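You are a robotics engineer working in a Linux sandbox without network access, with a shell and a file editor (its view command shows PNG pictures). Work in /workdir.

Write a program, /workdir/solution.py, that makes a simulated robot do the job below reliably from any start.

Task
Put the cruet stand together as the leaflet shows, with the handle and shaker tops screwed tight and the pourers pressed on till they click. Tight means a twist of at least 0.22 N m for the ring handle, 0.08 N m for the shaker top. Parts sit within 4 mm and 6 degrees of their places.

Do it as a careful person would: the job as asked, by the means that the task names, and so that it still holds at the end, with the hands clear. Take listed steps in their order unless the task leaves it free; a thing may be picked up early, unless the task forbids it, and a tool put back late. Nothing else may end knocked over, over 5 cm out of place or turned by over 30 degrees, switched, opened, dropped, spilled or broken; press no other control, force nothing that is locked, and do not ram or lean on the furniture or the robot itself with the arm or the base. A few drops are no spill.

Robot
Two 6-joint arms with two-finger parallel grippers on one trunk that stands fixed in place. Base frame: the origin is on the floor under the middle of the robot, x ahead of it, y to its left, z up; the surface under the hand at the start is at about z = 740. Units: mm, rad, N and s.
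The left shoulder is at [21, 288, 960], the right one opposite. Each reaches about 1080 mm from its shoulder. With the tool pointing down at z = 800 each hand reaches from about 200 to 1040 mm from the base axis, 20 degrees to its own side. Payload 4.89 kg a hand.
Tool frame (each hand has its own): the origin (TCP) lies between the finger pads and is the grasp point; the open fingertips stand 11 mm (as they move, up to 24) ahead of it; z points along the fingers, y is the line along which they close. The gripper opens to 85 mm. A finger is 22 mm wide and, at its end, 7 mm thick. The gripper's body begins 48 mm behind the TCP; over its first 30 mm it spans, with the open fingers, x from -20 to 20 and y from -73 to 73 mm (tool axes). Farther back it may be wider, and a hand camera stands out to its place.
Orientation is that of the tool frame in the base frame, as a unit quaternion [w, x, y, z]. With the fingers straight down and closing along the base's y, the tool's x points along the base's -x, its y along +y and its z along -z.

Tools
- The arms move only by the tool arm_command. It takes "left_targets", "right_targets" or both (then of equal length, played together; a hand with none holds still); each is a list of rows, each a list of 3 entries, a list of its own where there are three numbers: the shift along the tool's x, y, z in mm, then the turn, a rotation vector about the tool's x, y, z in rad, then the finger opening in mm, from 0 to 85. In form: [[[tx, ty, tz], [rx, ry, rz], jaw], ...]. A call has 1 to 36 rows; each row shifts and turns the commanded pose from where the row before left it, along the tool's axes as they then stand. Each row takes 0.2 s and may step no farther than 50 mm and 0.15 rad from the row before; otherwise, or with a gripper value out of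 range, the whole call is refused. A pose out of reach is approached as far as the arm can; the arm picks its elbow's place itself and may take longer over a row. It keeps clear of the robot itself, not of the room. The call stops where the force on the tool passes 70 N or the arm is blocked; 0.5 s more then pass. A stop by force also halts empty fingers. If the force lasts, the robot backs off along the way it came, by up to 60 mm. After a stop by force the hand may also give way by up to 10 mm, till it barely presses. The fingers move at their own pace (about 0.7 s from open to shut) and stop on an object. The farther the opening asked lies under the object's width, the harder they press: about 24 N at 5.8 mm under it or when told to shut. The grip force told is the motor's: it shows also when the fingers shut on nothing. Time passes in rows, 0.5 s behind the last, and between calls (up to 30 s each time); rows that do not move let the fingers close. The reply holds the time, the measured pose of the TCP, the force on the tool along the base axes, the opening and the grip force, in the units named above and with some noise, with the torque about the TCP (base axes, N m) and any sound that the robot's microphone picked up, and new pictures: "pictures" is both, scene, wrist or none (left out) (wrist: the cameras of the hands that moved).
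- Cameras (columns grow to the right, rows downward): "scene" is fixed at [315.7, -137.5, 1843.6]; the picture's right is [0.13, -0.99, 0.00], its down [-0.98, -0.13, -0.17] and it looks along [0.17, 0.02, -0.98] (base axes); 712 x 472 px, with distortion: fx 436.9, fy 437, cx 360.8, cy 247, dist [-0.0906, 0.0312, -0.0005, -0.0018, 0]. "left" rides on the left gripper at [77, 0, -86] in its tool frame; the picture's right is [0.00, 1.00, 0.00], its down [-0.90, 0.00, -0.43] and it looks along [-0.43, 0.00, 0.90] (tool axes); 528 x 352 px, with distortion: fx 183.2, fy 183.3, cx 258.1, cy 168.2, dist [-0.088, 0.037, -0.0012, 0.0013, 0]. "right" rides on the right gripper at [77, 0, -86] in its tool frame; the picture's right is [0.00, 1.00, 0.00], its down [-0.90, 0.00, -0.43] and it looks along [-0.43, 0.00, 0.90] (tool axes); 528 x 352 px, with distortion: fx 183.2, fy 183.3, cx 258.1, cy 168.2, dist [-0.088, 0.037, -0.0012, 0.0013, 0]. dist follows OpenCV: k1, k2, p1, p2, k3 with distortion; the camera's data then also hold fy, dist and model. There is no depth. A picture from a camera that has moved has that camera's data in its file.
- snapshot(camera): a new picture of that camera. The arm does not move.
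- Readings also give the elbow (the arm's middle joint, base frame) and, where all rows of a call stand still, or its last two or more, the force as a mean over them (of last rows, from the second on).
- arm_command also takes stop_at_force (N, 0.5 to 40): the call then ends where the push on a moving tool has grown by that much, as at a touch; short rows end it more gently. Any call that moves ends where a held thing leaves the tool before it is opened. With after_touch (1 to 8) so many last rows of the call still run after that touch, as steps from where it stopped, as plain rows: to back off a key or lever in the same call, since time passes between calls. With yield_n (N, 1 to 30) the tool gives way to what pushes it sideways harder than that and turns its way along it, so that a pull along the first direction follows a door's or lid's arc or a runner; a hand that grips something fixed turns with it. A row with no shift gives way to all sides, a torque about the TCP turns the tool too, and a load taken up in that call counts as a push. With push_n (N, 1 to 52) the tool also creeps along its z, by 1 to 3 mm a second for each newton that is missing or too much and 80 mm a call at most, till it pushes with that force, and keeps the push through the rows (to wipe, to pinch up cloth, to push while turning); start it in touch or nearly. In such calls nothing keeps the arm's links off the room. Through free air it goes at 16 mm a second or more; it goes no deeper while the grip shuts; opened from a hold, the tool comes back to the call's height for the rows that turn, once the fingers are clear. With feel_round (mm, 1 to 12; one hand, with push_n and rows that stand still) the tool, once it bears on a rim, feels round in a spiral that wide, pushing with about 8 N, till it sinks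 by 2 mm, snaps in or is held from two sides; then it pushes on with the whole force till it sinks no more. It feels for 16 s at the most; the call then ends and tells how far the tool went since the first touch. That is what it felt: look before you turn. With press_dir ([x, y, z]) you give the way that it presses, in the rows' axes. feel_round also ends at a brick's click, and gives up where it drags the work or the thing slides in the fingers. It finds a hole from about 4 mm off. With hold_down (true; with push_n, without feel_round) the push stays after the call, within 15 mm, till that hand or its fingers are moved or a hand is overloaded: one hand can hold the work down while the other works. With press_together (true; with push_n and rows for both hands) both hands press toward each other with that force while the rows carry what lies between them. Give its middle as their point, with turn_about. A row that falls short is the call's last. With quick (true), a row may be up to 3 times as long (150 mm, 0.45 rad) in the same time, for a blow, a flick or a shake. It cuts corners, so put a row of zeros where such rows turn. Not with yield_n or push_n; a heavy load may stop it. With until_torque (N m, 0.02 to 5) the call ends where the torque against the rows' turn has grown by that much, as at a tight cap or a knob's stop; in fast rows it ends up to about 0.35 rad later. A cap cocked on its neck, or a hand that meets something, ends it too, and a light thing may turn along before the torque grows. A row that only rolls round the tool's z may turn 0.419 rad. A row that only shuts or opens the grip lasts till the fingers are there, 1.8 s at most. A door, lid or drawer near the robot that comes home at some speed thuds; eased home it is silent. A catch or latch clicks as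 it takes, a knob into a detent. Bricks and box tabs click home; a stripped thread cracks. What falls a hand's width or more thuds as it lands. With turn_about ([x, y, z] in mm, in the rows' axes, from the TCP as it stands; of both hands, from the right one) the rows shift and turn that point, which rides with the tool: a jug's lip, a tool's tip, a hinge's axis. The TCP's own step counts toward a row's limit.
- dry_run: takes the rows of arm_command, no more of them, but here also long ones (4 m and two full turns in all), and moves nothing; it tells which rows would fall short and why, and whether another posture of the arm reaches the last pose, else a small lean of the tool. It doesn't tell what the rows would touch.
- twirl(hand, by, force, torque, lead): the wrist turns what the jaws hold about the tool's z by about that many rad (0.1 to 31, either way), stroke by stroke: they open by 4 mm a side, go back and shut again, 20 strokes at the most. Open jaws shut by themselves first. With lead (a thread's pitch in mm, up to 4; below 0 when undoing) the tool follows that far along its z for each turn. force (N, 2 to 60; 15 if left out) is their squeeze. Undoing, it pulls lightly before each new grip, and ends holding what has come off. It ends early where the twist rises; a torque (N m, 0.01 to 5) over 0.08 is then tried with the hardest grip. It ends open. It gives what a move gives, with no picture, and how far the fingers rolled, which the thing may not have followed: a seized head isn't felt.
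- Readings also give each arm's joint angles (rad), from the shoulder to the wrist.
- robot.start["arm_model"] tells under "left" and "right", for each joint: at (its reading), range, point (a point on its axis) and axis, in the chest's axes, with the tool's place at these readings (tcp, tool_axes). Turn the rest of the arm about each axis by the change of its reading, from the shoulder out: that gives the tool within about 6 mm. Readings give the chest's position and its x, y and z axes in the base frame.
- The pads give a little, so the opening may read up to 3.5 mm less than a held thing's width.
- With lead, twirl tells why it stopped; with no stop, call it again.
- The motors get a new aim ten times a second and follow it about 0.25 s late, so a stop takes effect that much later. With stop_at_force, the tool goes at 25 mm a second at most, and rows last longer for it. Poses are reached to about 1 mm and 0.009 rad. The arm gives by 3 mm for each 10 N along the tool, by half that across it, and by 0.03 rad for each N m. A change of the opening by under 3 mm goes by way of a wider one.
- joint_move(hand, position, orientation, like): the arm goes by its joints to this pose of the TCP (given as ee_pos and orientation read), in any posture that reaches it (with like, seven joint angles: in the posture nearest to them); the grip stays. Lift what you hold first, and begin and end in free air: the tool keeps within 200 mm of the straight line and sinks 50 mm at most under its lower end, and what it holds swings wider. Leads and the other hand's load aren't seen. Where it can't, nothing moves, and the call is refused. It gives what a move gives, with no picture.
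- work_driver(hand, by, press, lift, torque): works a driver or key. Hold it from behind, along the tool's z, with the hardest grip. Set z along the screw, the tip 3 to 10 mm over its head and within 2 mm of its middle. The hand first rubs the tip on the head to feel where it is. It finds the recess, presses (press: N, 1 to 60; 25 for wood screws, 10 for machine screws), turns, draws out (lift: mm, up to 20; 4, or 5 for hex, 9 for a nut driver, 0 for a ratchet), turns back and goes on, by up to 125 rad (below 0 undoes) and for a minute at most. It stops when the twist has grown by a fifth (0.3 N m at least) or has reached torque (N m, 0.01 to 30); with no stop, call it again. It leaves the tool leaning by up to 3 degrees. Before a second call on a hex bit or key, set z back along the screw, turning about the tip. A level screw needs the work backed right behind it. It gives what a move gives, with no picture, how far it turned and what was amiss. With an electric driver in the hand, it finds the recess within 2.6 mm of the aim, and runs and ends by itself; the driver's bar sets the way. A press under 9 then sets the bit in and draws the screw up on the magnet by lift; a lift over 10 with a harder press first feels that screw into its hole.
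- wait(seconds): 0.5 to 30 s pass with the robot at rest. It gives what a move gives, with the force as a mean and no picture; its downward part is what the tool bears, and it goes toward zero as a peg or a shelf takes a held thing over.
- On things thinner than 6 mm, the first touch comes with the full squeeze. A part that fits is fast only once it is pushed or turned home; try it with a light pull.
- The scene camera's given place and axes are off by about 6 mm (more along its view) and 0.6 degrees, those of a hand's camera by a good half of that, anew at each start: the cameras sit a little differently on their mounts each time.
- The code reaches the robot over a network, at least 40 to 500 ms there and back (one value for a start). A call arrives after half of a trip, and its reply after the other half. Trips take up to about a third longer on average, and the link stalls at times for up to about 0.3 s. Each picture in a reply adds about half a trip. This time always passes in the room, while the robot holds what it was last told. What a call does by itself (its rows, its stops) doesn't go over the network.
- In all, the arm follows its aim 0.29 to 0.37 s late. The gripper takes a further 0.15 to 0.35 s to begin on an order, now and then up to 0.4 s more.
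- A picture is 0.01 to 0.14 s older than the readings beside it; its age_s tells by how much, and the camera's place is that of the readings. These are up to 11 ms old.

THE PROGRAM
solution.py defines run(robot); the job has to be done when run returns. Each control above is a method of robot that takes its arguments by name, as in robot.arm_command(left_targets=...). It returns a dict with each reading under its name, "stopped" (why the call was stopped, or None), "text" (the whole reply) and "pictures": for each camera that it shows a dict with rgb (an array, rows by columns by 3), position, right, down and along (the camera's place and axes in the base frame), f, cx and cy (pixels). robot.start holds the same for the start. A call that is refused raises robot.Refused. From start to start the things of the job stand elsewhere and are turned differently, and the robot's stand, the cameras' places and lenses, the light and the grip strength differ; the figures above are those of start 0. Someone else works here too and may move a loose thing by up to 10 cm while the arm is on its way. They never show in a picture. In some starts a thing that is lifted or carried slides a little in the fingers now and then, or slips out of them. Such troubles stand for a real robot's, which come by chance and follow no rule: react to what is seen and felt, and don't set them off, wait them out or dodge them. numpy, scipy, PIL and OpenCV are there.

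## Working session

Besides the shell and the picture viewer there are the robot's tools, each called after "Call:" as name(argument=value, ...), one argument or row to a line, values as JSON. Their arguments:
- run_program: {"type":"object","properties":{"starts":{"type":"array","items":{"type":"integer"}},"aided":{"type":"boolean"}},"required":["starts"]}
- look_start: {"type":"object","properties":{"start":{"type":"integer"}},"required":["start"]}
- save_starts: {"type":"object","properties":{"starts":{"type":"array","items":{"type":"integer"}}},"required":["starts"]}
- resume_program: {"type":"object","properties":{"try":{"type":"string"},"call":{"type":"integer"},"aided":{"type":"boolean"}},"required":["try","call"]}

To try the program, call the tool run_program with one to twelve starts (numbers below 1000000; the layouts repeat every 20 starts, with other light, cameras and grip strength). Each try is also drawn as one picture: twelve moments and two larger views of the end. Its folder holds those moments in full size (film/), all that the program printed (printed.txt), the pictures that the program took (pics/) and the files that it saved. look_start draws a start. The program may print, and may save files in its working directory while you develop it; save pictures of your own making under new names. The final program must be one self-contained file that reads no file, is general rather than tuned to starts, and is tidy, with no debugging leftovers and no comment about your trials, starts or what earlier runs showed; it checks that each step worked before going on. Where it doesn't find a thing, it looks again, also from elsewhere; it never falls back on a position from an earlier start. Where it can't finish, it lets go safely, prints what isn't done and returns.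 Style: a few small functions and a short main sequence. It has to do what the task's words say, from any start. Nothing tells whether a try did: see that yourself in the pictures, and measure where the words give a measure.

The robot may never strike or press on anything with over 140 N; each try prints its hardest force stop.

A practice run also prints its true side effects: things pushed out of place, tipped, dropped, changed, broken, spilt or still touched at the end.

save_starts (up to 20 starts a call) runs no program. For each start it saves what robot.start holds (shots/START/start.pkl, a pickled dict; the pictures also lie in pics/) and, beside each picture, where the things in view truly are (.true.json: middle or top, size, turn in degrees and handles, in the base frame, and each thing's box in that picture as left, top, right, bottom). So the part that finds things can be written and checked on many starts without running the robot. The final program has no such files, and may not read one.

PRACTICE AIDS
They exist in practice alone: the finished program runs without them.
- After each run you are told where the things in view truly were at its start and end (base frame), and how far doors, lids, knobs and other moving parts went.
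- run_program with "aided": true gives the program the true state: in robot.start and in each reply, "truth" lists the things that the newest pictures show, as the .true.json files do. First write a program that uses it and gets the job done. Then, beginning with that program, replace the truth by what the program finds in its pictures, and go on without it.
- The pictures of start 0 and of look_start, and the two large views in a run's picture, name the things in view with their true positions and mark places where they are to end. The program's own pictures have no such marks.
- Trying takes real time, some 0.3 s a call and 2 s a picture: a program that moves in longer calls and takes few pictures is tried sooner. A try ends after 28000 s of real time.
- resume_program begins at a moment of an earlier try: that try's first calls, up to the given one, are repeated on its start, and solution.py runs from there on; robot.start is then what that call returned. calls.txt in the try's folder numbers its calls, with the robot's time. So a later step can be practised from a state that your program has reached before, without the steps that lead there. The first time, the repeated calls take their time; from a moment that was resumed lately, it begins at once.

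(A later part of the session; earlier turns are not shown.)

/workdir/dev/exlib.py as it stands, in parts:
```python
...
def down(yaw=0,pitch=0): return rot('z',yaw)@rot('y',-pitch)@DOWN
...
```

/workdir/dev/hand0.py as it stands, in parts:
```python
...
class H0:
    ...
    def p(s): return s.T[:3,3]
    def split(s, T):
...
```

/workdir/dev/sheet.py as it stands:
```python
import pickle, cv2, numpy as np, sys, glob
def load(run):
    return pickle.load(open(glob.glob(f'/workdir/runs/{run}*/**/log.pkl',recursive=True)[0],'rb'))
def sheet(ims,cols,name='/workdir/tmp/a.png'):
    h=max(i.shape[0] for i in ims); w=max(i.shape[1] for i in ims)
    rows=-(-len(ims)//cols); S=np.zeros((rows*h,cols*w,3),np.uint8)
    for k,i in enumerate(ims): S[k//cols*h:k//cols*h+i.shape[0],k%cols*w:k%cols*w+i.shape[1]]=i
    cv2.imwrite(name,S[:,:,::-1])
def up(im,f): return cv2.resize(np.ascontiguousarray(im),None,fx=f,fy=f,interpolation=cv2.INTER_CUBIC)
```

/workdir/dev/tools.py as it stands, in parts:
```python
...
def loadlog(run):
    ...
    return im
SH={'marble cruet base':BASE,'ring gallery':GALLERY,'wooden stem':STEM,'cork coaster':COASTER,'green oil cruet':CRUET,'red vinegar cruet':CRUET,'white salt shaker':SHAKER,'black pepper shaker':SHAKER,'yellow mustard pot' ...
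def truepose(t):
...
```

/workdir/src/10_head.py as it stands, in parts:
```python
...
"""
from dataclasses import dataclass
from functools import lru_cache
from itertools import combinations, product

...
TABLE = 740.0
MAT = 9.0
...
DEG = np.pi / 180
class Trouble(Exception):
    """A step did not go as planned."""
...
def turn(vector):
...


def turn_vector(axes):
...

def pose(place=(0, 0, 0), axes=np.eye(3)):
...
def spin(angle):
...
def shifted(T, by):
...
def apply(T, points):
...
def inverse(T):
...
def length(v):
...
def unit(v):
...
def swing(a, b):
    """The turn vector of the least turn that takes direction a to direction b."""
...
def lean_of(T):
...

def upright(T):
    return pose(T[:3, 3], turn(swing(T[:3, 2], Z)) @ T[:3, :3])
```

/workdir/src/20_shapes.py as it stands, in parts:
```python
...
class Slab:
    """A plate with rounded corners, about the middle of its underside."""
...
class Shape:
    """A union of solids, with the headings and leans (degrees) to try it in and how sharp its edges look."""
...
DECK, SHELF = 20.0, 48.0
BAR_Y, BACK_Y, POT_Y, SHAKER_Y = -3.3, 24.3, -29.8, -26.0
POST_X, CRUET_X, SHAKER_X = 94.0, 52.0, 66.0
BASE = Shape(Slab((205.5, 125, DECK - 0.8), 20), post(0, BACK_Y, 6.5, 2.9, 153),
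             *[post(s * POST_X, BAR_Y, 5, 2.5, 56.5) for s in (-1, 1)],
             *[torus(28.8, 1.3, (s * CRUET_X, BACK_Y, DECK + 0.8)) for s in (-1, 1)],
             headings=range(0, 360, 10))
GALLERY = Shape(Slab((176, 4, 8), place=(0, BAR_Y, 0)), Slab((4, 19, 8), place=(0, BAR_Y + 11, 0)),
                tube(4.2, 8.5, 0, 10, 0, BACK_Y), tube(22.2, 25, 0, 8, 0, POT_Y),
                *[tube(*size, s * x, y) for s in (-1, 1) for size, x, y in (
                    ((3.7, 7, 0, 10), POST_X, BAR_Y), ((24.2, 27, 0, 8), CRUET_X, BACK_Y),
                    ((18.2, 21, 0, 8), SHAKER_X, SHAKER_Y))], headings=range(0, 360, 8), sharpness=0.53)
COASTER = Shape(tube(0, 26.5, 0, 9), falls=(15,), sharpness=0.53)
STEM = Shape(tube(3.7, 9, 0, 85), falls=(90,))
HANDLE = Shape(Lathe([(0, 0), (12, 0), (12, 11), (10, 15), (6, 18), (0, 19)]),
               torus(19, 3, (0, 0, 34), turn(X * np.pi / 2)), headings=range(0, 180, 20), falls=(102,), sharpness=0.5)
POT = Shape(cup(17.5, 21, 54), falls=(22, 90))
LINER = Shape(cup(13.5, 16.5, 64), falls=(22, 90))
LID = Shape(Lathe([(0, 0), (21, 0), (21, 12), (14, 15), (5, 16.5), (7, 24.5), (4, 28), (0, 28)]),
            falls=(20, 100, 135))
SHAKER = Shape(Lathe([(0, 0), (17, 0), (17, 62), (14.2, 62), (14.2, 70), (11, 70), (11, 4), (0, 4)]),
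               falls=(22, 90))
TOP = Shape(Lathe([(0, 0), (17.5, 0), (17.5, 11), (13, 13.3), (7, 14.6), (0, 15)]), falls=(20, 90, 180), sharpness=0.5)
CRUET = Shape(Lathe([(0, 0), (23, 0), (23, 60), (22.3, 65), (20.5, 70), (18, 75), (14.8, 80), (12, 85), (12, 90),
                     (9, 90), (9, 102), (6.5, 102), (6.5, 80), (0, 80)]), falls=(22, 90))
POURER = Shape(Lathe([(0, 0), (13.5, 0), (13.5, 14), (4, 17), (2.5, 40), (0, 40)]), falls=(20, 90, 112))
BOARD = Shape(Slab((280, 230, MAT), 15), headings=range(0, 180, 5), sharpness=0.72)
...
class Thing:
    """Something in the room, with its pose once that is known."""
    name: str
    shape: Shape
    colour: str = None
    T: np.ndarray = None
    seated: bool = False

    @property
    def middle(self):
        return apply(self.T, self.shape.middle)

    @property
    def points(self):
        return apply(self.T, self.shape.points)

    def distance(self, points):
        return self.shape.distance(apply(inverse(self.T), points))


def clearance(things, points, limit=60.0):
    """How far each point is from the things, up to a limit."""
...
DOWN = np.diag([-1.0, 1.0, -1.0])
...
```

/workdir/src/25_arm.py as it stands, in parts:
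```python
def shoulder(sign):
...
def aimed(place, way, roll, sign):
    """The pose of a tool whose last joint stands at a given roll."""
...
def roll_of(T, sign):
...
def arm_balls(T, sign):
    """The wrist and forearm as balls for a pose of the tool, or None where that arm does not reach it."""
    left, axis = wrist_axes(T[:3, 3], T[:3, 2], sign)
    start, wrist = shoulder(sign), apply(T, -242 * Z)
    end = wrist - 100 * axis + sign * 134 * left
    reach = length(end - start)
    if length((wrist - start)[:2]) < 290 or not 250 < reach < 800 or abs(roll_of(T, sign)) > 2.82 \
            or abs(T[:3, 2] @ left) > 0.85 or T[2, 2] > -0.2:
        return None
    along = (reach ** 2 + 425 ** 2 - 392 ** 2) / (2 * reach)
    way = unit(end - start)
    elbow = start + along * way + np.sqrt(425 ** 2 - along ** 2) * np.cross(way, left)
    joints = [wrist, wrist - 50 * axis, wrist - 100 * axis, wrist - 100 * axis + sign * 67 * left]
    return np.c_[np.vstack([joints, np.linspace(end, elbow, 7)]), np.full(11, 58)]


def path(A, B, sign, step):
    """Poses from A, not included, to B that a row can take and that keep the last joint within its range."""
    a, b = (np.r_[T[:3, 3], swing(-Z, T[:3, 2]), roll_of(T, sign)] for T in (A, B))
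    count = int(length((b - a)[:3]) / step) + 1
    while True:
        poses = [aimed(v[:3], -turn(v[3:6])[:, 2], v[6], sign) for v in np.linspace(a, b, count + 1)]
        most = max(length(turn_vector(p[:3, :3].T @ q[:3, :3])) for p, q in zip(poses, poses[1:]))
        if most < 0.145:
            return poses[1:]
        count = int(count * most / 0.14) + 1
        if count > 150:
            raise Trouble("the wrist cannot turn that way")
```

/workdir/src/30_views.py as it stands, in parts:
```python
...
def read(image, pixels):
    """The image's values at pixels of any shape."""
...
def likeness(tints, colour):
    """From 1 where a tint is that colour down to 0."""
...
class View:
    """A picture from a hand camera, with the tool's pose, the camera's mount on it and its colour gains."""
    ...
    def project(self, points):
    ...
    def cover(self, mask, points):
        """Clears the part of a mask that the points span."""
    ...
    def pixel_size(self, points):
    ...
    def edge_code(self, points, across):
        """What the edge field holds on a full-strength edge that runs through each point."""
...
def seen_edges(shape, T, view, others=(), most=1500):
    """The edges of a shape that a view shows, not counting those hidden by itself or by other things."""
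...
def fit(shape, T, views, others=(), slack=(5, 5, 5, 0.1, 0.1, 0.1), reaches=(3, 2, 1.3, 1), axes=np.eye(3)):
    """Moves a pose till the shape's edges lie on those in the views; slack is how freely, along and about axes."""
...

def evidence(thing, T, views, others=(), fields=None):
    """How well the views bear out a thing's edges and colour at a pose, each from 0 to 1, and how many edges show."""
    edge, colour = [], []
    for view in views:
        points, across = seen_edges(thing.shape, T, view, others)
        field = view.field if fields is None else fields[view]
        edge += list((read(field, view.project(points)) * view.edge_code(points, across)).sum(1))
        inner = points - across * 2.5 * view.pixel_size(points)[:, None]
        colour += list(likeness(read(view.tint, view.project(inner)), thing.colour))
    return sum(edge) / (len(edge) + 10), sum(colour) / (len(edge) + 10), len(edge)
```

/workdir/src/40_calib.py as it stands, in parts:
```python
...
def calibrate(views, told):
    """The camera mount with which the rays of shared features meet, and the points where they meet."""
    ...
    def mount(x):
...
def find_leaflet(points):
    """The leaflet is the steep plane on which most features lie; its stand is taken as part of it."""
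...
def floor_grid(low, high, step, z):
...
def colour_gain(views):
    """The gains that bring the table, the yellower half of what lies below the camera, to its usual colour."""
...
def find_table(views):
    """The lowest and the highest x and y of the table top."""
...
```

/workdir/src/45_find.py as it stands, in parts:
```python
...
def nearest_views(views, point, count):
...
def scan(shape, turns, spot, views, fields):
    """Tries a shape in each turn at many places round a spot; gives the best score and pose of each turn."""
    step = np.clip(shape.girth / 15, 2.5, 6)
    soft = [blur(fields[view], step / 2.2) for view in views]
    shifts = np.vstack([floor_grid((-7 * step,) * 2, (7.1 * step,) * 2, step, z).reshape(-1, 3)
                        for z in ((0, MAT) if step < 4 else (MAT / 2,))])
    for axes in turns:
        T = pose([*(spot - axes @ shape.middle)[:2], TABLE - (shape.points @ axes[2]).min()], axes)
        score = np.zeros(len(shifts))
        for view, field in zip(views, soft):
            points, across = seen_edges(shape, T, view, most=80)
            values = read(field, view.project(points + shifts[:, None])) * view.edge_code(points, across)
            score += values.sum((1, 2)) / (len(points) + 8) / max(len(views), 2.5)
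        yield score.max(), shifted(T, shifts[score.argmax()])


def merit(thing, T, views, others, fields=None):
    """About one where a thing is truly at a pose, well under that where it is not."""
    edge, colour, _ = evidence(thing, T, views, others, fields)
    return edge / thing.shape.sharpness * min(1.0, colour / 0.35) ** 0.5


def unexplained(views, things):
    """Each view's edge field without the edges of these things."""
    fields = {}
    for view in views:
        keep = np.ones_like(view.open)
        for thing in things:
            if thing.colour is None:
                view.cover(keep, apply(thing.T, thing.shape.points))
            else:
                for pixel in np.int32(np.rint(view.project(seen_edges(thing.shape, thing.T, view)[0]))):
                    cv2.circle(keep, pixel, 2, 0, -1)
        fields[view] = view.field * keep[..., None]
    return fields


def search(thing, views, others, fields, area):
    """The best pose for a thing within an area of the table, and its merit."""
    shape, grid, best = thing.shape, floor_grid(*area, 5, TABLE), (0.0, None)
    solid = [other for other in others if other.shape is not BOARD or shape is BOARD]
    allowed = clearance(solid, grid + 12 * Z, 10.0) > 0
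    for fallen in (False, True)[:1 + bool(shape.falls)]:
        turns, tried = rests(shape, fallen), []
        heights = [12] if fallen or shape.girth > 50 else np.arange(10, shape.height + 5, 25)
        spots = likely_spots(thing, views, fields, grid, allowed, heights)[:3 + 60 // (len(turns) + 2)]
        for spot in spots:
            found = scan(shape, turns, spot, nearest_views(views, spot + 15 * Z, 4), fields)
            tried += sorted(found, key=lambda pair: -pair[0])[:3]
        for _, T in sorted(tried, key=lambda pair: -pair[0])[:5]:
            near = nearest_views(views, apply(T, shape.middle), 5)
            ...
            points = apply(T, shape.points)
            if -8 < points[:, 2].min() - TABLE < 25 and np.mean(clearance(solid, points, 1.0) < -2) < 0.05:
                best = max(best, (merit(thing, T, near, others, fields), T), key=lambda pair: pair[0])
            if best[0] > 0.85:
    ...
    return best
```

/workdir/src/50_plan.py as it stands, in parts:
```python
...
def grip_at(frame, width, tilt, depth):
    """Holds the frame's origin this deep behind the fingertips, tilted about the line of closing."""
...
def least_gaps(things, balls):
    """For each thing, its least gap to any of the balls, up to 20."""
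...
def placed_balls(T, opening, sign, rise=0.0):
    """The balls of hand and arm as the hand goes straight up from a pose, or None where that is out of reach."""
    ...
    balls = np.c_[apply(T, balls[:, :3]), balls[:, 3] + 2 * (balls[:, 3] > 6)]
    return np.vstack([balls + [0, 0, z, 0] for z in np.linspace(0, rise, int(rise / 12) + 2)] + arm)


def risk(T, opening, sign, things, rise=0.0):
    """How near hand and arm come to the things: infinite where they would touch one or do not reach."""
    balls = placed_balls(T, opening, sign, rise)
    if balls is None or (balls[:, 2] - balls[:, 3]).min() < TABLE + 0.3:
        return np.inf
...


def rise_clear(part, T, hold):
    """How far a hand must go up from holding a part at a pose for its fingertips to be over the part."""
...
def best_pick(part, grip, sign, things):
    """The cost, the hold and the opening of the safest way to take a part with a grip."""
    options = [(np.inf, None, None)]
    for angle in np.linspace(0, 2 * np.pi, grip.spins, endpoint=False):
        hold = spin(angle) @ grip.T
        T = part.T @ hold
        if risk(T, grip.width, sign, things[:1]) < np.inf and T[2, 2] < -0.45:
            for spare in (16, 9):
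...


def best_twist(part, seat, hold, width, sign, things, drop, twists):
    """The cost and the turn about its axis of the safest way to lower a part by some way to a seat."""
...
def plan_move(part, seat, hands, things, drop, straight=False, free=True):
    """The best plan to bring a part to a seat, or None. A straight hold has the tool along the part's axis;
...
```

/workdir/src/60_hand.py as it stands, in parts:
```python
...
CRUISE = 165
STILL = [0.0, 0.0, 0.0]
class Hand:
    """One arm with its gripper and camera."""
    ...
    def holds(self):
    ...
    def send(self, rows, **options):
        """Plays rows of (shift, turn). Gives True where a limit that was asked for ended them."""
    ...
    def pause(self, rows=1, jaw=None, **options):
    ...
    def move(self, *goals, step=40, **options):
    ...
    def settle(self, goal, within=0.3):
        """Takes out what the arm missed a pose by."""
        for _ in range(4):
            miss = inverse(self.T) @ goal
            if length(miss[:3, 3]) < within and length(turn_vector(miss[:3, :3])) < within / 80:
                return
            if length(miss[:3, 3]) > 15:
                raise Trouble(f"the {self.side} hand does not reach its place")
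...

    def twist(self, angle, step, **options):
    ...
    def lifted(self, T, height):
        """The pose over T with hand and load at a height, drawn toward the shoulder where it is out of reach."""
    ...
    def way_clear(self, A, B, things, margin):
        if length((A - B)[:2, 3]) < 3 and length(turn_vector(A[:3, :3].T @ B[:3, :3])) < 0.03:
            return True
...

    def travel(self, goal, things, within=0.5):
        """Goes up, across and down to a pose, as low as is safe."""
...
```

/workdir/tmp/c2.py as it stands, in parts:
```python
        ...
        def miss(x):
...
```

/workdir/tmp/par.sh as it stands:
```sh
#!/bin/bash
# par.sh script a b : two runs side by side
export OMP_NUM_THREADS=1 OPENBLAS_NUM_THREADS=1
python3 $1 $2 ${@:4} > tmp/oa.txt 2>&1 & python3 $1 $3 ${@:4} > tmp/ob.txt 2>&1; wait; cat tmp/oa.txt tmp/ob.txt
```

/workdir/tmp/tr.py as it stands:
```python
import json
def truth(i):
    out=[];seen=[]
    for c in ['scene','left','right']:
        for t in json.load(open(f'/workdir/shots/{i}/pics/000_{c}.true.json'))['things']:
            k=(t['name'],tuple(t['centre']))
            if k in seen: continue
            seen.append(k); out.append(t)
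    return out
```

```bash
cd /workdir; python3 - <<'E'
s=open('src/10_head.py').read()
s=s.replace('''def upright(T):
    return pose(T[:3, 3], turn(swing(T[:3, 2], Z)) @ T[:3, :3])
''','''def upright(T, about):
    return pose(apply(T, about), turn(swing(T[:3, 2], Z)) @ T[:3, :3]) @ pose(-about)


def angle_between(A, B):
    return length(turn_vector(A[:3, :3].T @ B[:3, :3]))
''')
open('src/10_head.py','w').write(s)
s=open('src/25_arm.py').read()
s=s.replace("max(length(turn_vector(p[:3, :3].T @ q[:3, :3])) for p, q in zip(poses, poses[1:]))","max(map(angle_between, poses, poses[1:]))").replace("reach < 800","reach < 806")
open('src/25_arm.py','w').write(s)
s=open('src/60_hand.py').read()
s=s.replace("length(turn_vector(A[:3, :3].T @ B[:3, :3])) < 0.03","angle_between(A, B) < 0.03")
s=s.replace('''            miss = inverse(self.T) @ goal
            if length(miss[:3, 3]) < within and length(turn_vector(miss[:3, :3])) < within / 80:
                return
            if length(miss[:3, 3]) > 15:''','''            miss = length((goal - self.T)[:3, 3])
            if miss < within and angle_between(self.T, goal) < within / 80:
                return
            if miss > 15:''')
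open('src/60_hand.py','w').write(s)
s=open('src/20_shapes.py').read()
s=s.replace('''    T: np.ndarray = None
    seated: bool = False
''','''    T: np.ndarray = None
''')
open('src/20_shapes.py','w').write(s)
s=open('src/50_plan.py').read()
s=s.replace('''    return np.vstack([balls + [0, 0, z, 0] for z in np.linspace(0, rise, int(rise / 12) + 2)] + arm)''','''    return np.vstack([balls + [0, 0, z, 0] for z in np.arange(0, rise + 60 if rise else 1, 14)] + arm)''')
s=s.replace('''    options = [(np.inf, None, None)]
''','''    options, ground = [(np.inf, None, None)], [thing for thing in things if thing.colour in ("wood", "slate")]
''').replace("if risk(T, grip.width, sign, things[:1]) < np.inf and T[2, 2] < -0.45:","if T[2, 2] < -0.45 and risk(T, grip.width, sign, ground) < np.inf:")
s=s.replace('''    if balls is None or (balls[:, 2] - balls[:, 3]).min() < TABLE + 0.3:''','''    if balls is None or (balls[:, 2] - balls[:, 3]).min() < TABLE:''')
open('src/50_plan.py','w').write(s)
s=open('src/45_find.py').read()
s=s.replace("pose([*(spot - axes @ shape.middle)[:2], TABLE - (shape.points @ axes[2]).min()], axes)","pose([*(spot - axes @ shape.middle)[:2], spot[2] - (shape.points @ axes[2]).min()], axes)")
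s=s.replace('''def search(thing, views, others, fields, area):
    """The best pose for a thing within an area of the table, and its merit."""
    shape, grid, best = thing.shape, floor_grid(*area, 5, TABLE), (0.0, None)''','''def search(thing, views, others, fields, area, level=TABLE):
    """The best merit and pose for a thing that rests at about a level within an area."""
    shape, grid, best = thing.shape, floor_grid(*area, 5, level), (0.0, None)''').replace("points[:, 2].min() - TABLE < 25","points[:, 2].min() - level < 25")
s=s.replace('''def unexplained(views, things):
    """Each view's edge field without the edges of these things."""
    fields = {}
    for view in views:
        keep = np.ones_like(view.open)
        for thing in things:
            if thing.colour is None:
                view.cover(keep, apply(thing.T, thing.shape.points))
''','''def explain(fields, things):
    """Takes the edges of these things out of the views' edge fields."""
    for view in fields:
        keep = np.ones_like(view.open)
        for thing in things:
            if thing.colour is None:
                view.cover(keep, thing.points)
''').replace('''        fields[view] = view.field * keep[..., None]
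    return fields
''','''        fields[view] = fields[view] * keep[..., None]
''')
open('src/45_find.py','w').write(s)
E
cat > src/70_room.py <<'E'


# --------------------------------------------------------------------------------------------- the room

@dataclass(eq=False)
class Part(Thing):
    """A part with its place in the stand, the height at which it first meets the stand when lowered,
    what guides it there, and how far it has then still to be screwed down."""
    place: tuple = (0, 0, 0)
    entry: float = 0.0
    guide: str = None
    thread: float = 0.0
    seated: bool = False


def leaflet_parts():
    """The parts in the order of the leaflet's steps."""
    def part(name, shape, colour, *rest):
        return Part(name, shape, colour, None, *rest)

    return [
        part("left coaster", COASTER, "cork", (-CRUET_X, BACK_Y, DECK), 23),
        part("right coaster", COASTER, "cork", (CRUET_X, BACK_Y, DECK), 23),
        part("gallery", GALLERY, "steel", (0, 0, SHELF), 153),
        part("stem", STEM, "walnut", (0, BACK_Y, 58), 153),
        part("ring handle", HANDLE, "steel", (0, BACK_Y, 143), 153, None, 4),
        part("pot", POT, "yellow", (0, POT_Y, DECK), 56, "gallery"),
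        part("liner", LINER, "blue", (0, POT_Y, 25), 74, "pot"),
        part("lid", LID, "yellow", (0, POT_Y, 81), 89, "liner"),
        part("salt shaker", SHAKER, "white", (-SHAKER_X, SHAKER_Y, DECK), 56, "gallery"),
        part("pepper shaker", SHAKER, "black", (SHAKER_X, SHAKER_Y, DECK), 56, "gallery"),
        part("salt top", TOP, "steel", (-SHAKER_X, SHAKER_Y, 82), 90, "salt shaker", 5),
        part("pepper top", TOP, "steel", (SHAKER_X, SHAKER_Y, 82), 90, "pepper shaker", 5),
        part("green cruet", CRUET, "green", (-CRUET_X, BACK_Y, 29), 56, "gallery"),
        part("red cruet", CRUET, "red", (CRUET_X, BACK_Y, 29), 56, "gallery"),
        part("green pourer", POURER, "green", (-CRUET_X, BACK_Y, 121), 131, "green cruet"),
        part("red pourer", POURER, "red", (CRUET_X, BACK_Y, 121), 131, "red cruet")]


# First looks of each hand: x, distance from the middle toward its own side, turn outward and pitch in degrees.
SURVEY = [(460, 400, 0, -10), (460, 130, 0, -10), (620, 130, 20, -10), (620, 400, 0, -10), (780, 380, 40, 5),
          (780, 200, 0, 5), (740, 130, 70, 20), (740, 20, -40, 10), (720, 60, 0, 40)]
# Large and boldly coloured things are looked for first, so that their edges do not mislead later.
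SEARCH_ORDER = [BASE, BOARD, GALLERY, CRUET, POT, LINER, SHAKER, LID, POURER, STEM, HANDLE, TOP, COASTER]
FOUND, STILL_THERE = 0.55, 0.4


class Room:
    """The hands, and what is known of the things."""

    def __init__(self, robot):
        self.hands = [Hand(robot, side) for side in ("left", "right")]
        self.base, self.boards = Thing("base", BASE, "marble"), [Thing("board", BOARD, "slate") for _ in range(2)]
        self.parts = {part.name: part for part in leaflet_parts()}
        self.leaflet, self.walls = Thing("leaflet", None), []
        self.area = np.array([[250.0, -570], [1000, 620]])
        self.active = self.measured_by = None

    def things(self, *but):
        but += tuple(hand.part for hand in self.hands)
        return [thing for thing in (self.leaflet, *self.boards, self.base, *self.parts.values())
                if thing.T is not None and thing not in but]

    def obstacles(self, *but):
        return self.walls + self.things(*but)

    def loose(self, *but):
        return [thing for thing in self.things(*but) if isinstance(thing, Part) and not thing.seated]

    def seat(self, part):
        """Where a part is to end, centred on what guides it."""
        T = self.base.T @ pose(part.place)
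        if part.guide:
            guide = self.parts[part.guide]
            T[:2, 3] = apply(guide.T, np.subtract(part.place, guide.place))[:2]
        return T

    def park(self, hand):
        y = np.clip(self.area[1, 1] - 230, 380, 520) if hand.sign > 0 else -480
        hand.travel(pose([420, y, 1090], DOWN), self.obstacles(), 10)

    def use(self, hand):
        """Gets the other hand out of the way."""
        if self.active not in (None, hand):
            self.park(self.active)
        self.active = hand
        for each in self.hands:
            each.shyness = 0.2 * (each is not hand)

    def nearest_hand(self, point):
        return min(self.hands, key=lambda hand: length(point - shoulder(hand.sign)) + 300 * hand.shyness)

    def look(self, hand, point, roll, height=80, target=None):
        """A view of a point from as near as is safe, with about a given roll of the wrist."""
        self.use(hand)
        hand.jaw = hand.jaw if hand.part else 85.0
        inward, options = unit((shoulder(hand.sign) - point) * [1, 1, 0]), []
        for up, back, more in product(range(0, 240, 30), range(0, 200, 45), (0, -0.5, 0.5, -1, 1)):
            T = aimed(point + Z * (height + up) + inward * back, -Z, roll + more, hand.sign)
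            x, y, z = apply(inverse(T), point) - hand.mount[:3, 3]
            if -0.1 * z < -x < z and abs(y) < z:
                sight = np.linspace(point, apply(T, hand.mount[:3, 3]), 50)
                hidden = target is not None and clearance(self.things(target), sight, 1.0).min() < 0
                options.append((up + 0.8 * back + 50 * abs(more) + 120 * hidden, T))
        for _, T in sorted(options, key=lambda option: option[0]):
            balls = hand.balls(T)
            if balls is not None and least_gaps(self.obstacles(), balls).min() > 14:
                hand.travel(T, self.obstacles(), 10)
                return hand.view()
        raise Trouble("there is no place to look from")

    def first_looks(self, hand):
        """Flies a hand over its half of the table and calibrates its camera; gives the views and feature points."""
        self.use(hand)
        views = []
        for x, out, yaw, pitch in SURVEY:
            axes = turn(-Z * hand.sign * yaw * DEG) @ turn(-Y * pitch * DEG) @ DOWN
            hand.move(pose([x, 60 + hand.sign * out, 965], axes))
            views.append(hand.view())
        hand.move(pose([620, 60 + hand.sign * 150, 1010], DOWN))
        hand.mount, points = calibrate(views, hand.mount)
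        hand.gain = colour_gain([View(view.picture, view.tool, view.opening, hand.mount) for view in views])
        return [View(view.picture, view.tool, view.opening, hand.mount, hand.gain) for view in views], points

    def survey(self):
        """Finds the table, the walls beside and behind it, the leaflet and all the things."""
        for hand in self.hands:
            hand.move(pose([420, hand.sign * 400, 1090], DOWN))
        self.walls = [Thing("trunk", Shape(Slab((380, 380, 1600), 150)), T=np.eye(4))]
        views, points = zip(*map(self.first_looks, self.hands))
        self.map_out(sum(views, []), np.vstack(points))
        if self.missing():
            self.find(self.missing(), sum(views, []) + self.look_all_over(), self.area)
        if self.base.T is None:
            raise Trouble("the base is not to be seen")

    def map_out(self, views, points):
        self.leaflet, self.area = find_leaflet(points), find_table(views)
        middle, size = self.area.mean(0), self.area[1] - self.area[0]
        self.walls += [Thing("table", Shape(Slab((*size + 10, 40))), "wood", pose([*middle, TABLE - 40])),
                       Thing("wall", Shape(Slab((2000, 200, 2000))), T=pose([800, self.area[1, 1] + 108, 0])),
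                       Thing("wall", Shape(Slab((200, 2000, 2000))), T=pose([self.area[1, 0] + 108, 0, 0]))]
        self.find(self.missing(), views, self.area)

    def missing(self):
        return [thing for thing in (self.base, *self.boards, *self.parts.values()) if thing.T is None]

    def look_all_over(self):
        low, high = self.area[0] + 170, self.area[1] - 170
        views = []
        for row, y in enumerate(np.linspace(high[1], low[1], 4)):
            for x, roll in zip(np.linspace(low[0], high[0], 3)[::(-1) ** row], (1.2, 0, -1.2)):
                point = np.array([x, y, TABLE])
                with suppress(Trouble):
                    views.append(self.look(self.nearest_hand(point), point, roll, 230))
        return views

    def find(self, wanted, views, area, levels=(TABLE,)):
        """Searches the views for the wanted things; True where all were found. Others keep the pose they had."""
        area = np.clip(area, self.area[0] + 12, self.area[1] - 12)
        fields, lost = {view: view.field for view in views}, sorted(wanted, key=lambda t: SEARCH_ORDER.index(t.shape))
        explain(fields, self.things(*lost))
        for level, thing in product(levels, list(lost)):
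            if thing in lost:
                worth, T = search(thing, views, self.things(*lost), fields, area, level)
                if worth > FOUND:
                    thing.T = self.rested(thing, T, nearest_views(views, apply(T, thing.shape.middle), 5))
                    lost.remove(thing)
                    explain(fields, [thing])
        return not lost

    def find_again(self, thing):
        """Looks for a thing round the place where it last was, and then all over the table."""
        if thing.T is not None:
            point = np.array([*thing.middle[:2], TABLE])
            hand = self.active if self.active.part else self.nearest_hand(point)
            views = [self.look(hand, point, roll, 200) for roll in (-2.1, 0, 2.1)]
            if self.review(views, point, 350, thing):
                return
        if not self.review(self.look_all_over(), np.array([*self.area.mean(0), TABLE]), 900, thing):
            raise Trouble(f"the {thing.name} is not to be found")

    def review(self, views, point, radius, wanted=None):
        """Checks the things round a point and searches for those that have moved; True where the wanted is found."""
        lost, before = [wanted] * (wanted is not None), wanted and wanted.T
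        for thing in [self.base, *self.loose()]:
            near = nearest_views(views, thing.middle, 3)
            if thing is not wanted and near and length(thing.middle - point) < radius:
                worth, count = merit(thing, thing.T, near, self.things(thing))
                if count > 50 and worth < STILL_THERE and not self.confirm(thing, near):
                    lost.append(thing)
        if self.base in lost:
            self.measured_by = None
        if lost:
            levels = (TABLE, TABLE + DECK, TABLE + SHELF)[:3 if wanted else 1]
            self.find(lost, views, point[:2] + np.array([[-1], [1]]) * (radius + 110), levels)
        return wanted is not None and wanted.T is not before

    def rested(self, thing, T, views):
        """Makes a fitted pose stand straight where it nearly does, and sets it on what lies just under it."""
        if lean_of(T) < (0.11 if thing.shape.girth < 50 else 0.03):
            T = fit(thing.shape, upright(T, thing.shape.middle), views, self.things(thing), (2, 2, 2, 0, 0, 0.02),
                    (1.3, 1, 0.7))
        ground = [other for other in self.obstacles(thing)
                  if other.colour == "wood" or other.shape is BOARD is not thing.shape]
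        gap = clearance(ground, apply(T, thing.shape.points)).min()
        return shifted(T, -Z * gap) if abs(gap) < 4.5 else T

    def confirm(self, thing, views):
        """Fits a thing to fresh views; False where they, or the last of them, do not show it near its pose."""
        others = self.things(thing)
        T = fit(thing.shape, thing.T, views, others, (4, 4, 3, 0.1, 0.1, 0.05))
        latest, count = merit(thing, T, views[-1:], others)
        if merit(thing, T, views, others)[0] < STILL_THERE or count > 40 and latest < 0.8 * STILL_THERE:
            return False
        thing.T = self.rested(thing, T, views)
        return True

    def measure_stand(self, hand, fresh=()):
        """Measures the stand and the seated parts from two sides; gives the fresh parts that are not in place."""
        for _ in range(3):
            views = [self.look(hand, apply(self.base.T, DECK * Z), roll, 140)
                     for roll in sorted((-1.5, 1.5), key=lambda roll: abs(roll - hand.roll))]
            if self.follow_stand(views):
                break
            self.find_stand()
        else:
            raise Trouble("the base is not to be seen")
        self.measured_by, amiss = hand, []
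        steady = (2, 2, 3, 0, 0, 0.01)
        seen = fit(BASE, self.base.T, views, self.things(self.base), steady, (1.3, 1))
        guides = [part.guide for part in self.parts.values() if not part.seated]
        for part in self.parts.values():
            if part in fresh or part.seated and part.name in guides:
                T = fit(part.shape, part.T, views, self.things(part), steady)
                off = apply(inverse(seen), T[:3, 3]) - part.place
                if length(off) < 3.2 and merit(part, T, views, self.things(part))[0] > 0.8 * STILL_THERE:
                    part.T = pose([*T[:2, 3], part.T[2, 3]], T[:3, :3])
                elif part in fresh:
                    amiss.append(part)
        return amiss

    def carry_along(self, before):
        for part in self.parts.values():
            if part.seated:
                part.T = self.base.T @ inverse(before) @ part.T

    def follow_stand(self, views):
        before = self.base.T
        seen = self.confirm(self.base, views)
        self.carry_along(before)
        return seen

    def find_stand(self):
        before, seated = self.base.T, {part: part.T for part in self.parts.values() if part.seated}
        try:
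            self.find_again(self.base)
        finally:
            self.carry_along(before)

    def free_spots(self, part):
        """Flat, free places to stand a part on, the handiest first and well apart."""
        grid = floor_grid(self.area[0] + 110, self.area[1] - 110, 20, TABLE).reshape(-1, 3)
        t = np.arange(16) * np.pi / 8
        rim = grid[:, None] + np.c_[np.cos(t), np.sin(t), 0 * t] * (part.shape.girth + 12) + 4 * Z
        on = clearance([board for board in self.boards if board.T is not None], rim) < 0
        grid[on.all(1), 2] += MAT
        others = [thing for thing in self.things(part) if thing.shape is not BOARD]
        room = clearance(others, grid + 10 * Z, 200.0) - part.shape.girth
        cost = 0.3 * length(grid - part.middle) + length(grid - [560, self.base.T[1, 3], TABLE]) \
            - 4 * np.minimum(room, 90)
        cost[(on.any(1) & ~on.all(1)) | (room < 30)] = np.inf
        while np.isfinite(cost.min()):
            spot = grid[cost.argmin()]
            cost[length(grid - spot) < 110] = np.inf
            yield pose(spot)
E
python3 - <<'E'
s=open('/workdir/src/70_room.py').read()
s=s.replace('''        before, seated = self.base.T, {part: part.T for part in self.parts.values() if part.seated}
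        try:
            self.find_again(self.base)
        finally:
            self.carry_along(before)
''','''        self.find_again(self.base)
''')
s=s.replace('''            if self.follow_stand(views):
                break
            self.find_stand()
''','''            if self.confirm(self.base, views):
                break
            self.find_again(self.base)
''')
a=s.index("    def carry_along"); b=s.index("    def free_spots")
s=s[:a]+s[b:]
s=s.replace('''    def park(self, hand):''','''    def put(self, thing, T):
        """Notes a new pose; the seated parts go with the base."""
        for part in self.parts.values():
            if part.seated and thing is self.base:
                part.T = T @ inverse(thing.T) @ part.T
        thing.T = T

    def park(self, hand):''')
s=s.replace("thing.T = self.rested(thing, T, nearest_views(views, apply(T, thing.shape.middle), 5))","self.put(thing, self.rested(thing, T, nearest_views(views, apply(T, thing.shape.middle), 5)))")
s=s.replace("        thing.T = self.rested(thing, T, views)\n","        self.put(thing, self.rested(thing, T, views))\n")
open('/workdir/src/70_room.py','w').write(s)
s=open('/workdir/src/10_head.py').read()
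s=s.replace("from dataclasses","from contextlib import suppress\nfrom dataclasses").replace("import combinations, product","import combinations, islice, product")
open('/workdir/src/10_head.py','w').write(s)
s=open('/workdir/src/45_find.py').read()
s=s.replace('''    """About one where a thing is truly at a pose, well under that where it is not."""
    edge, colour, _ = evidence(thing, T, views, others, fields)
    return edge / thing.shape.sharpness * min(1.0, colour / 0.35) ** 0.5
''','''    """About one where the views show a thing's edges and colour at a pose, and how many edges they can show."""
    edge, colour = [], []
    for view in views:
        points, across = seen_edges(thing.shape, T, view, others)
        field = view.field if fields is None else fields[view]
        edge += list((read(field, view.project(points)) * view.edge_code(points, across)).sum(1))
        inner = points - across * 2.5 * view.pixel_size(points)[:, None]
        colour += list(likeness(read(view.tint, view.project(inner)), thing.colour))
    count = len(edge) + 10
    return sum(edge) / count / thing.shape.sharpness * min(1.0, sum(colour) / count / 0.35) ** 0.5, len(edge)
''').replace("(merit(thing, T, near, others, fields), T)","(merit(thing, T, near, others, fields)[0], T)")
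open('/workdir/src/45_find.py','w').write(s)
s=open('/workdir/src/30_views.py').read()
s=s[:s.index("\n\ndef evidence")]
open('/workdir/src/30_views.py','w').write(s)
E
cat > src/80_job.py <<'E'


# --------------------------------------------------------------------------------- picking and placing

def pick_up(room, part, plan):
    """Looks at a part from two sides and lifts it; False where it no longer lies as planned."""
    hand, planned = plan.hand, part.T @ plan.hold
    roll, rise = roll_of(planned, hand.sign), rise_clear(part, part.T, plan.hold)
    views = [room.look(hand, part.middle, roll - np.copysign(1.5, roll), 80, part)]
    hand.jaw = float(plan.opening)
    hand.travel(shifted(planned, Z * rise), room.obstacles(), 3)
    views.append(hand.view())
    if not room.confirm(part, views):
        print(f"The {part.name} is not where it was seen; looking for it.")
        room.find_again(part)
        return False
    room.review(views, part.middle, 200)
    T = part.T @ plan.hold
    if length((T - planned)[:3, 3]) > 12 or angle_between(T, planned) > 0.25 \
            or risk(T, plan.opening, hand.sign, room.obstacles(), rise) == np.inf:
        return False
    hand.settle(shifted(T, Z * rise), 0.6)
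    if hand.move(T, step=4, stop_at_force=8):
        raise Trouble(f"the fingers met something on their way to the {part.name}")
    hand.settle(T)
    hand.pause(jaw=0)
    hand.pause(2)
    if abs(hand.opening - plan.width) > 4:
        hand.pause(jaw=plan.opening)
        raise Trouble(f"the fingers closed to {hand.opening:.0f} mm on the {part.name}")
    hand.part, hand.plan = part, plan
    hand.move(shifted(T, Z * rise), step=12)
    return True


def check_hold(room, hand):
    """Looks how the part sits between the fingers and notes it where it has slid."""
    part, view = hand.part, hand.view()
    if not hand.holds():
        raise Trouble(f"the {part.name} has left the fingers")
    believed = hand.T @ inverse(hand.plan.hold)
    T = fit(part.shape, believed, [view], room.things(), (3, 0.3, 4, 0.005, 0.1, 0.005), (5, 3, 2, 1.3, 1),
            hand.T[:3, :3])
    slid = length(apply(T, part.shape.middle) - apply(believed, part.shape.middle))
    if (slid > 2.5 or angle_between(T, believed) > 0.07) and \
            merit(part, T, [view], room.things())[0] > merit(part, believed, [view], room.things())[0] + 0.15:
        print(f"The {part.name} has slid in the fingers.")
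        hand.plan.hold = inverse(T) @ hand.T


def tool_at(hand, seat, height=0.0):
    """The pose of the tool when its part is at a height over a seat."""
    return seat @ pose(Z * height) @ spin(hand.plan.twist) @ hand.plan.hold


def lower(hand, seat, rest):
    """Lowers the held part by feel till it is at a height over its seat, feeling round where it lands on a rim."""
    goal, up, high = tool_at(hand, seat, rest), seat[:3, 2], np.inf
    for attempt in range(7):
        hand.move(shifted(goal, -2 * up), step=1.5, stop_at_force=10 if attempt else 6)
        before, high = high, (hand.T - goal)[:3, 3] @ up
        if high > 1.8 and before - high < 1:
            hand.pause(2, push_n=8, feel_round=4, press_dir=list(-up @ hand.T[:3, :3]))
            high = (hand.T - goal)[:3, 3] @ up
            goal = shifted(hand.T, -high * up)
        if high < 1.8:
            return
    raise Trouble(f"the {hand.part.name} does not go down to its place")


def let_go(hand):
    """Opens the fingers and lifts them off the part."""
    part, plan = hand.part, hand.plan
    part.T, hand.part = hand.T @ inverse(plan.hold), None
    hand.pause(jaw=plan.width + 9)
    hand.pause()
    hand.move(shifted(hand.T, Z * rise_clear(part, part.T, plan.hold)), step=12)


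def set_down(room, hand, spot):
    hand.travel(tool_at(hand, spot, 25), room.obstacles(), 2)
    check_hold(room, hand)
    hand.settle(tool_at(hand, spot, 25), 1)
    hand.move(tool_at(hand, spot, -4), step=1.5, stop_at_force=4)
    let_go(hand)


def set_aside(room, part):
    """Stands a part on a free spot; False where no hand can get at it."""
    for spot in islice(room.free_spots(part), 6):
        plan = plan_move(part, spot, room.hands, room.obstacles(part), 40)
        if plan:
            print(f"Standing the {part.name} on a free spot.")
            if pick_up(room, part, plan):
                set_down(room, plan.hand, spot)
            return True
    return False


def resting_on(room, part):
    """A loose part that leans on a part or lies over it, if there is one."""
    above = (part.points[::3] + Z * np.arange(6, 100, 6)[:, None, None]).reshape(-1, 3)
    for other in room.loose(part):
        leans = 0.15 < lean_of(other.T) < 1.2 and other.middle[2] > part.middle[2] - 5 \
            and other.shape.height > 2 * other.shape.girth and clearance([other], part.points).min() < 3
        if leans or clearance([other], above).min() < -1:
            return other
    return None


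def put_in(room, part, plan):
    """Carries the held part over its place, makes sure of the stand and the hold, and lowers it."""
    hand, entry = plan.hand, part.entry - part.place[2]
    if part.thread:
        plan.twist += free_rolls(room, hand, part, plan.hold, plan.width + 9)[0] \
            - roll_of(tool_at(hand, room.seat(part)), hand.sign)
    over = hand.lifted(tool_at(hand, room.seat(part), entry + 12), CRUISE)
    hand.travel(over, room.obstacles(), 3)
    if merit(room.base, room.base.T, [hand.view()], room.things(room.base))[0] < STILL_THERE:
        room.measure_stand(hand)
        hand.travel(hand.lifted(tool_at(hand, room.seat(part), entry + 12), CRUISE), room.obstacles(), 3)
    seat = room.seat(part)
    if hand.move(tool_at(hand, seat, entry + 10), step=5, stop_at_force=8):
        raise Trouble(f"the {part.name} met something over its place")
    check_hold(room, hand)
    hand.settle(tool_at(hand, seat, entry + 7))
    hand.heard = ""
    lower(hand, seat, part.thread)


# ------------------------------------------------------------------------------------------ fastening

def free_rolls(room, hand, part, hold, opening):
    """The longest range of the wrist's roll, up to half a turn, over which the hand is free at a part's place."""
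    T, things = room.seat(part) @ hold, room.obstacles(part, room.parts.get(part.guide))
    best, first = (0.0, 0.0), None
    for roll in np.arange(-2.6, 2.61, 0.1):
        balls = placed_balls(aimed(T[:3, 3], T[:3, 2], roll, hand.sign), opening, hand.sign, 10)
        if balls is None or least_gaps(things, balls).min() < 2.5:
            first = None
            continue
        first = roll if first is None else first
        if min(roll - first, np.pi) > best[1] - best[0]:
            best = (first, min(roll, first + np.pi))
    if best[1] - best[0] < 0.6:
        raise Trouble(f"there is no room to turn the {part.name}")
    return best


def regrip(hand, T, opening, width):
    """Opens the fingers, goes back to a pose and closes them on something of a given width."""
    hand.pause(jaw=opening)
    hand.pause()
    hand.move(T)
    hand.settle(T, 0.4)
    hand.pause(jaw=0)
    hand.pause(2)
    if abs(hand.opening - width) > 3:
        raise Trouble(f"the fingers closed to {hand.opening:.0f} mm instead of {width}")


def twist_reaches(hand, torque):
    """Turns on in small steps; True once the twist has stayed over a torque."""
    felt = [0.0, 0.0]
    while hand.roll < 2.75 and len(felt) < 22:
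        hand.twist(0.035, 1)
        felt.append(hand.moment[2])
        if np.mean(felt[-3:]) > torque or min(felt[-2:]) > torque + 0.04:
            return True
        if len(felt) > 7 and np.mean(felt[-5:]) < 0.05:
            break
    return False


def screw_handle(room, hand, part):
    """Starts the thread by the hub, then turns the ring by its flat sides, half a turn at a time."""
    seat, flat = room.seat(part), grip_at(pose(Z * 30), 6, 0, 6)
    hand.twist(2.0 - hand.roll, 0.14, push_n=5)
    hand.part, T = None, seat @ flat
    for stroke in range(16):
        regrip(hand, aimed(T[:3, 3], T[:3, 2], hand.roll - np.pi * (hand.roll > 0.5), hand.sign), 58, 6)
        stiff = hand.twist(2.0 - hand.roll, 0.1, until_torque=0.12, **({"push_n": 4} if stroke < 2 else {}))
        tight = stiff and twist_reaches(hand, 0.29)
        part.T = pose(seat[:3, 3], upright(hand.T @ inverse(flat), 0 * Z)[:3, :3])
        if tight:
            hand.pause(jaw=30)
            return hand.move(shifted(hand.T, Z * 50), step=12)
    raise Trouble("the ring handle does not get tight")


def screw_top(room, hand, part):
    """Runs a top down its thread. The shaker then turns along, so the last turn is made pressing it on the base."""
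    seat, around = room.seat(part), grip_at(pose(Z * 9), 35, 0, 4.5)
    first, last = free_rolls(room, hand, part, hand.plan.hold, 44)
    hand.twist(last - hand.roll, 0.14, push_n=5)
    hand.part, part.T, T = None, seat, seat @ around
    for _ in range(int(12.5 / (last - first)) + 1):
        regrip(hand, aimed(T[:3, 3], T[:3, 2], first, hand.sign), 44, 35)
        hand.twist(last - first, 0.14, push_n=7)
    hand.pause(jaw=44)
    for _ in range(4):
        if press_and_turn(room, hand, part, 0.095):
            return
    raise Trouble(f"the {part.name} does not get tight")


def press_and_turn(room, hand, part, torque):
    """Presses the fingertips on a top's dome and turns; True once the twist has stayed over a torque."""
    dome = grip_at(pose(Z * 13), 22, 0, 0)
    T, felt = room.seat(part) @ dome, []
    first, last = free_rolls(room, hand, part, dome, 26)
    hand.move(shifted(hand.T, Z * (T[2, 3] + 12 - hand.T[2, 3])), step=12)
    hand.jaw = 22.0
    over = aimed(T[:3, 3] - 12 * T[:3, 2], T[:3, 2], first, hand.sign)
    hand.move(over)
    hand.settle(over)
    hand.move(over @ pose(Z * 16), step=0.8, stop_at_force=4)
    for push in (15, 25, 25, 32) + (37,) * 8:
        back = (np.r_[(T - hand.T)[:2, 3], 0] @ hand.T[:3, :3], swing(hand.T[:3, 2], T[:3, 2]) @ hand.T[:3, :3])
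        hand.send([back] + [(STILL, Z * 0.045 * (push > 20))] * 5, push_n=push)
        felt += [hand.moment[2]] * (push > 30)
        tight = len(felt) > 3 and np.mean(felt[-5:]) > torque
        if tight or hand.opening > 28 or hand.roll > last - 0.22:
            break
    hand.move(shifted(hand.T, Z * 15), step=4)
    hand.move(shifted(hand.T, Z * 20))
    return tight


def press_pourer(hand):
    """Pushes the held pourer till it clicks."""
    for push in (6, 10, 14):
        if "snap" in hand.heard or "click" in hand.heard:
            return
        hand.pause(5, push_n=push, press_dir=list(-Z @ hand.T[:3, :3]))
    if "snap" not in hand.heard and "click" not in hand.heard:
        raise Trouble(f"the {hand.part.name} does not click")


# ---------------------------------------------------------------------------------------------- the job

def plan_step(room, part):
    """The plan that takes a part straight to its place, or None after something was moved to make that possible."""
    if part.T is None:
        room.find_again(part)
    blocker = resting_on(room, part)
    if blocker and set_aside(room, blocker):
        return None
    if lean_of(part.T) < 0.18:
        plan = plan_move(part, room.seat(part), room.hands, room.obstacles(part), part.entry - part.place[2] + 15,
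                         straight=part.thread > 0, free=part.shape is not GALLERY)
        if plan:
            return plan
    for each in [part] + sorted(room.loose(part), key=lambda other: clearance([other], part.points, 200.0).min())[:2]:
        if set_aside(room, each):
            return None
    raise Trouble(f"no hand can get at the {part.name}")


def try_step(room, part):
    """One attempt to bring a part to its place and fasten it."""
    plan = plan_step(room, part)
    if not plan:
        return
    hand = plan.hand
    if room.measured_by is not hand:
        room.measure_stand(hand)
    if not pick_up(room, part, plan):
        return
    put_in(room, part, plan)
    if part.thread:
        (screw_handle if part.shape is HANDLE else screw_top)(room, hand, part)
    else:
        if part.shape is POURER:
            press_pourer(hand)
        let_go(hand)
        part.T = room.seat(part) @ spin(plan.twist)
    part.seated = True
    if room.measure_stand(hand, [part]):
        part.seated = False
        raise Trouble(f"the {part.name} is not seen in its place")


def recover(room, part):
    """Frees the hand after trouble, setting down what it holds, and finds the part again."""
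    hand = room.active
    hand.pause()
    if hand.holds():
        hand.move(shifted(hand.T, Z * 20), step=5)
        for spot in islice(room.free_spots(hand.part), 6):
            cost, hand.plan.twist = best_twist(hand.part, spot, hand.plan.hold, hand.plan.width, hand.sign,
                                               room.obstacles(), 40, np.arange(24) * np.pi / 12)
            if cost < np.inf:
                return set_down(room, hand, spot)
    if hand.part:
        part, hand.part = hand.part, None
        part.T = pose([*hand.T[:2, 3], TABLE])
    hand.pause(jaw=min(85, hand.opening + 9))
    hand.move(shifted(hand.T, Z * 30), step=8)
    room.measured_by = None
    room.find_again(part)


def assemble(room):
    for part in room.parts.values():
        for _ in range(10):
            try:
                try_step(room, part)
            except Trouble as trouble:
                print(f"Trouble: {trouble}.")
                recover(room, part)
            if part.seated:
                print(f"The {part.name} is in place.")
                break
        else:
            raise Trouble(f"the {part.name} could not be put in place")


def run(robot):
    room = Room(robot)
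    try:
        room.survey()
        assemble(room)
    except (Trouble, robot.Refused) as trouble:
        print(f"Giving up: {trouble}. Not done:", ", ".join(p.name for p in room.parts.values() if not p.seated))
    with suppress(Trouble):
        room.park(room.active)
E
python3 -c "
exec(open('dev/tools.py').read())"; cat dev/rec.py | head -3
```

```text
# ---- development only: record every reply
```

```bash
cd /workdir; cat > tmp/r1.py <<'E'
exec(open('/workdir/dev/tools.py').read())
class Fake:
    def __init__(s,start): s.start=start
for n in map(int,sys.argv[1].split(',')):
    t0=time.time(); V=survey(n); C=pickle.load(open('tmp/cal.pkl','rb'))[n]
    room=Room(Fake(loadlog(f'004_start{n}')[0])); room.map_out(V,np.vstack([C[s][1] for s in C]))
    st=dict(points=np.vstack([C[s][1] for s in C]),area=room.area,T=[t.T for t in (room.base,*room.boards,*room.parts.values())])
    pickle.dump(st,open(f'tmp/room{n}.pkl','wb'))
    print(n,'%.0f s'%(time.time()-t0),'missing',[t.name for t in room.missing()],[(t.name,round(lean_of(t.T)/DEG)) for t in room.things(room.leaflet) if lean_of(t.T)>.01],[(t.name,round(t.T[2,3],1)) for t in room.things(room.leaflet) if lean_of(t.T)<.01 and min(abs(t.T[2,3]-740),abs(t.T[2,3]-749))>.3])
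E
tmp/par.sh tmp/r1.py 0,3,14 2,9,18
```

```text
0 116 s missing [] [('pepper shaker', 91), ('pepper top', 176)] []
3 112 s missing [] [('left coaster', 17), ('right coaster', 10), ('gallery', 4)] []
14 107 s missing [] [('right coaster', 11), ('gallery', 2), ('green pourer', 105)] []
2 105 s missing [] [('gallery', 5), ('salt shaker', 25)] []
9 114 s missing [] [('liner', 92), ('red cruet', 88)] []
18 103 s missing [] [('gallery', 4), ('ring handle', 104), ('salt top', 10)] []
```

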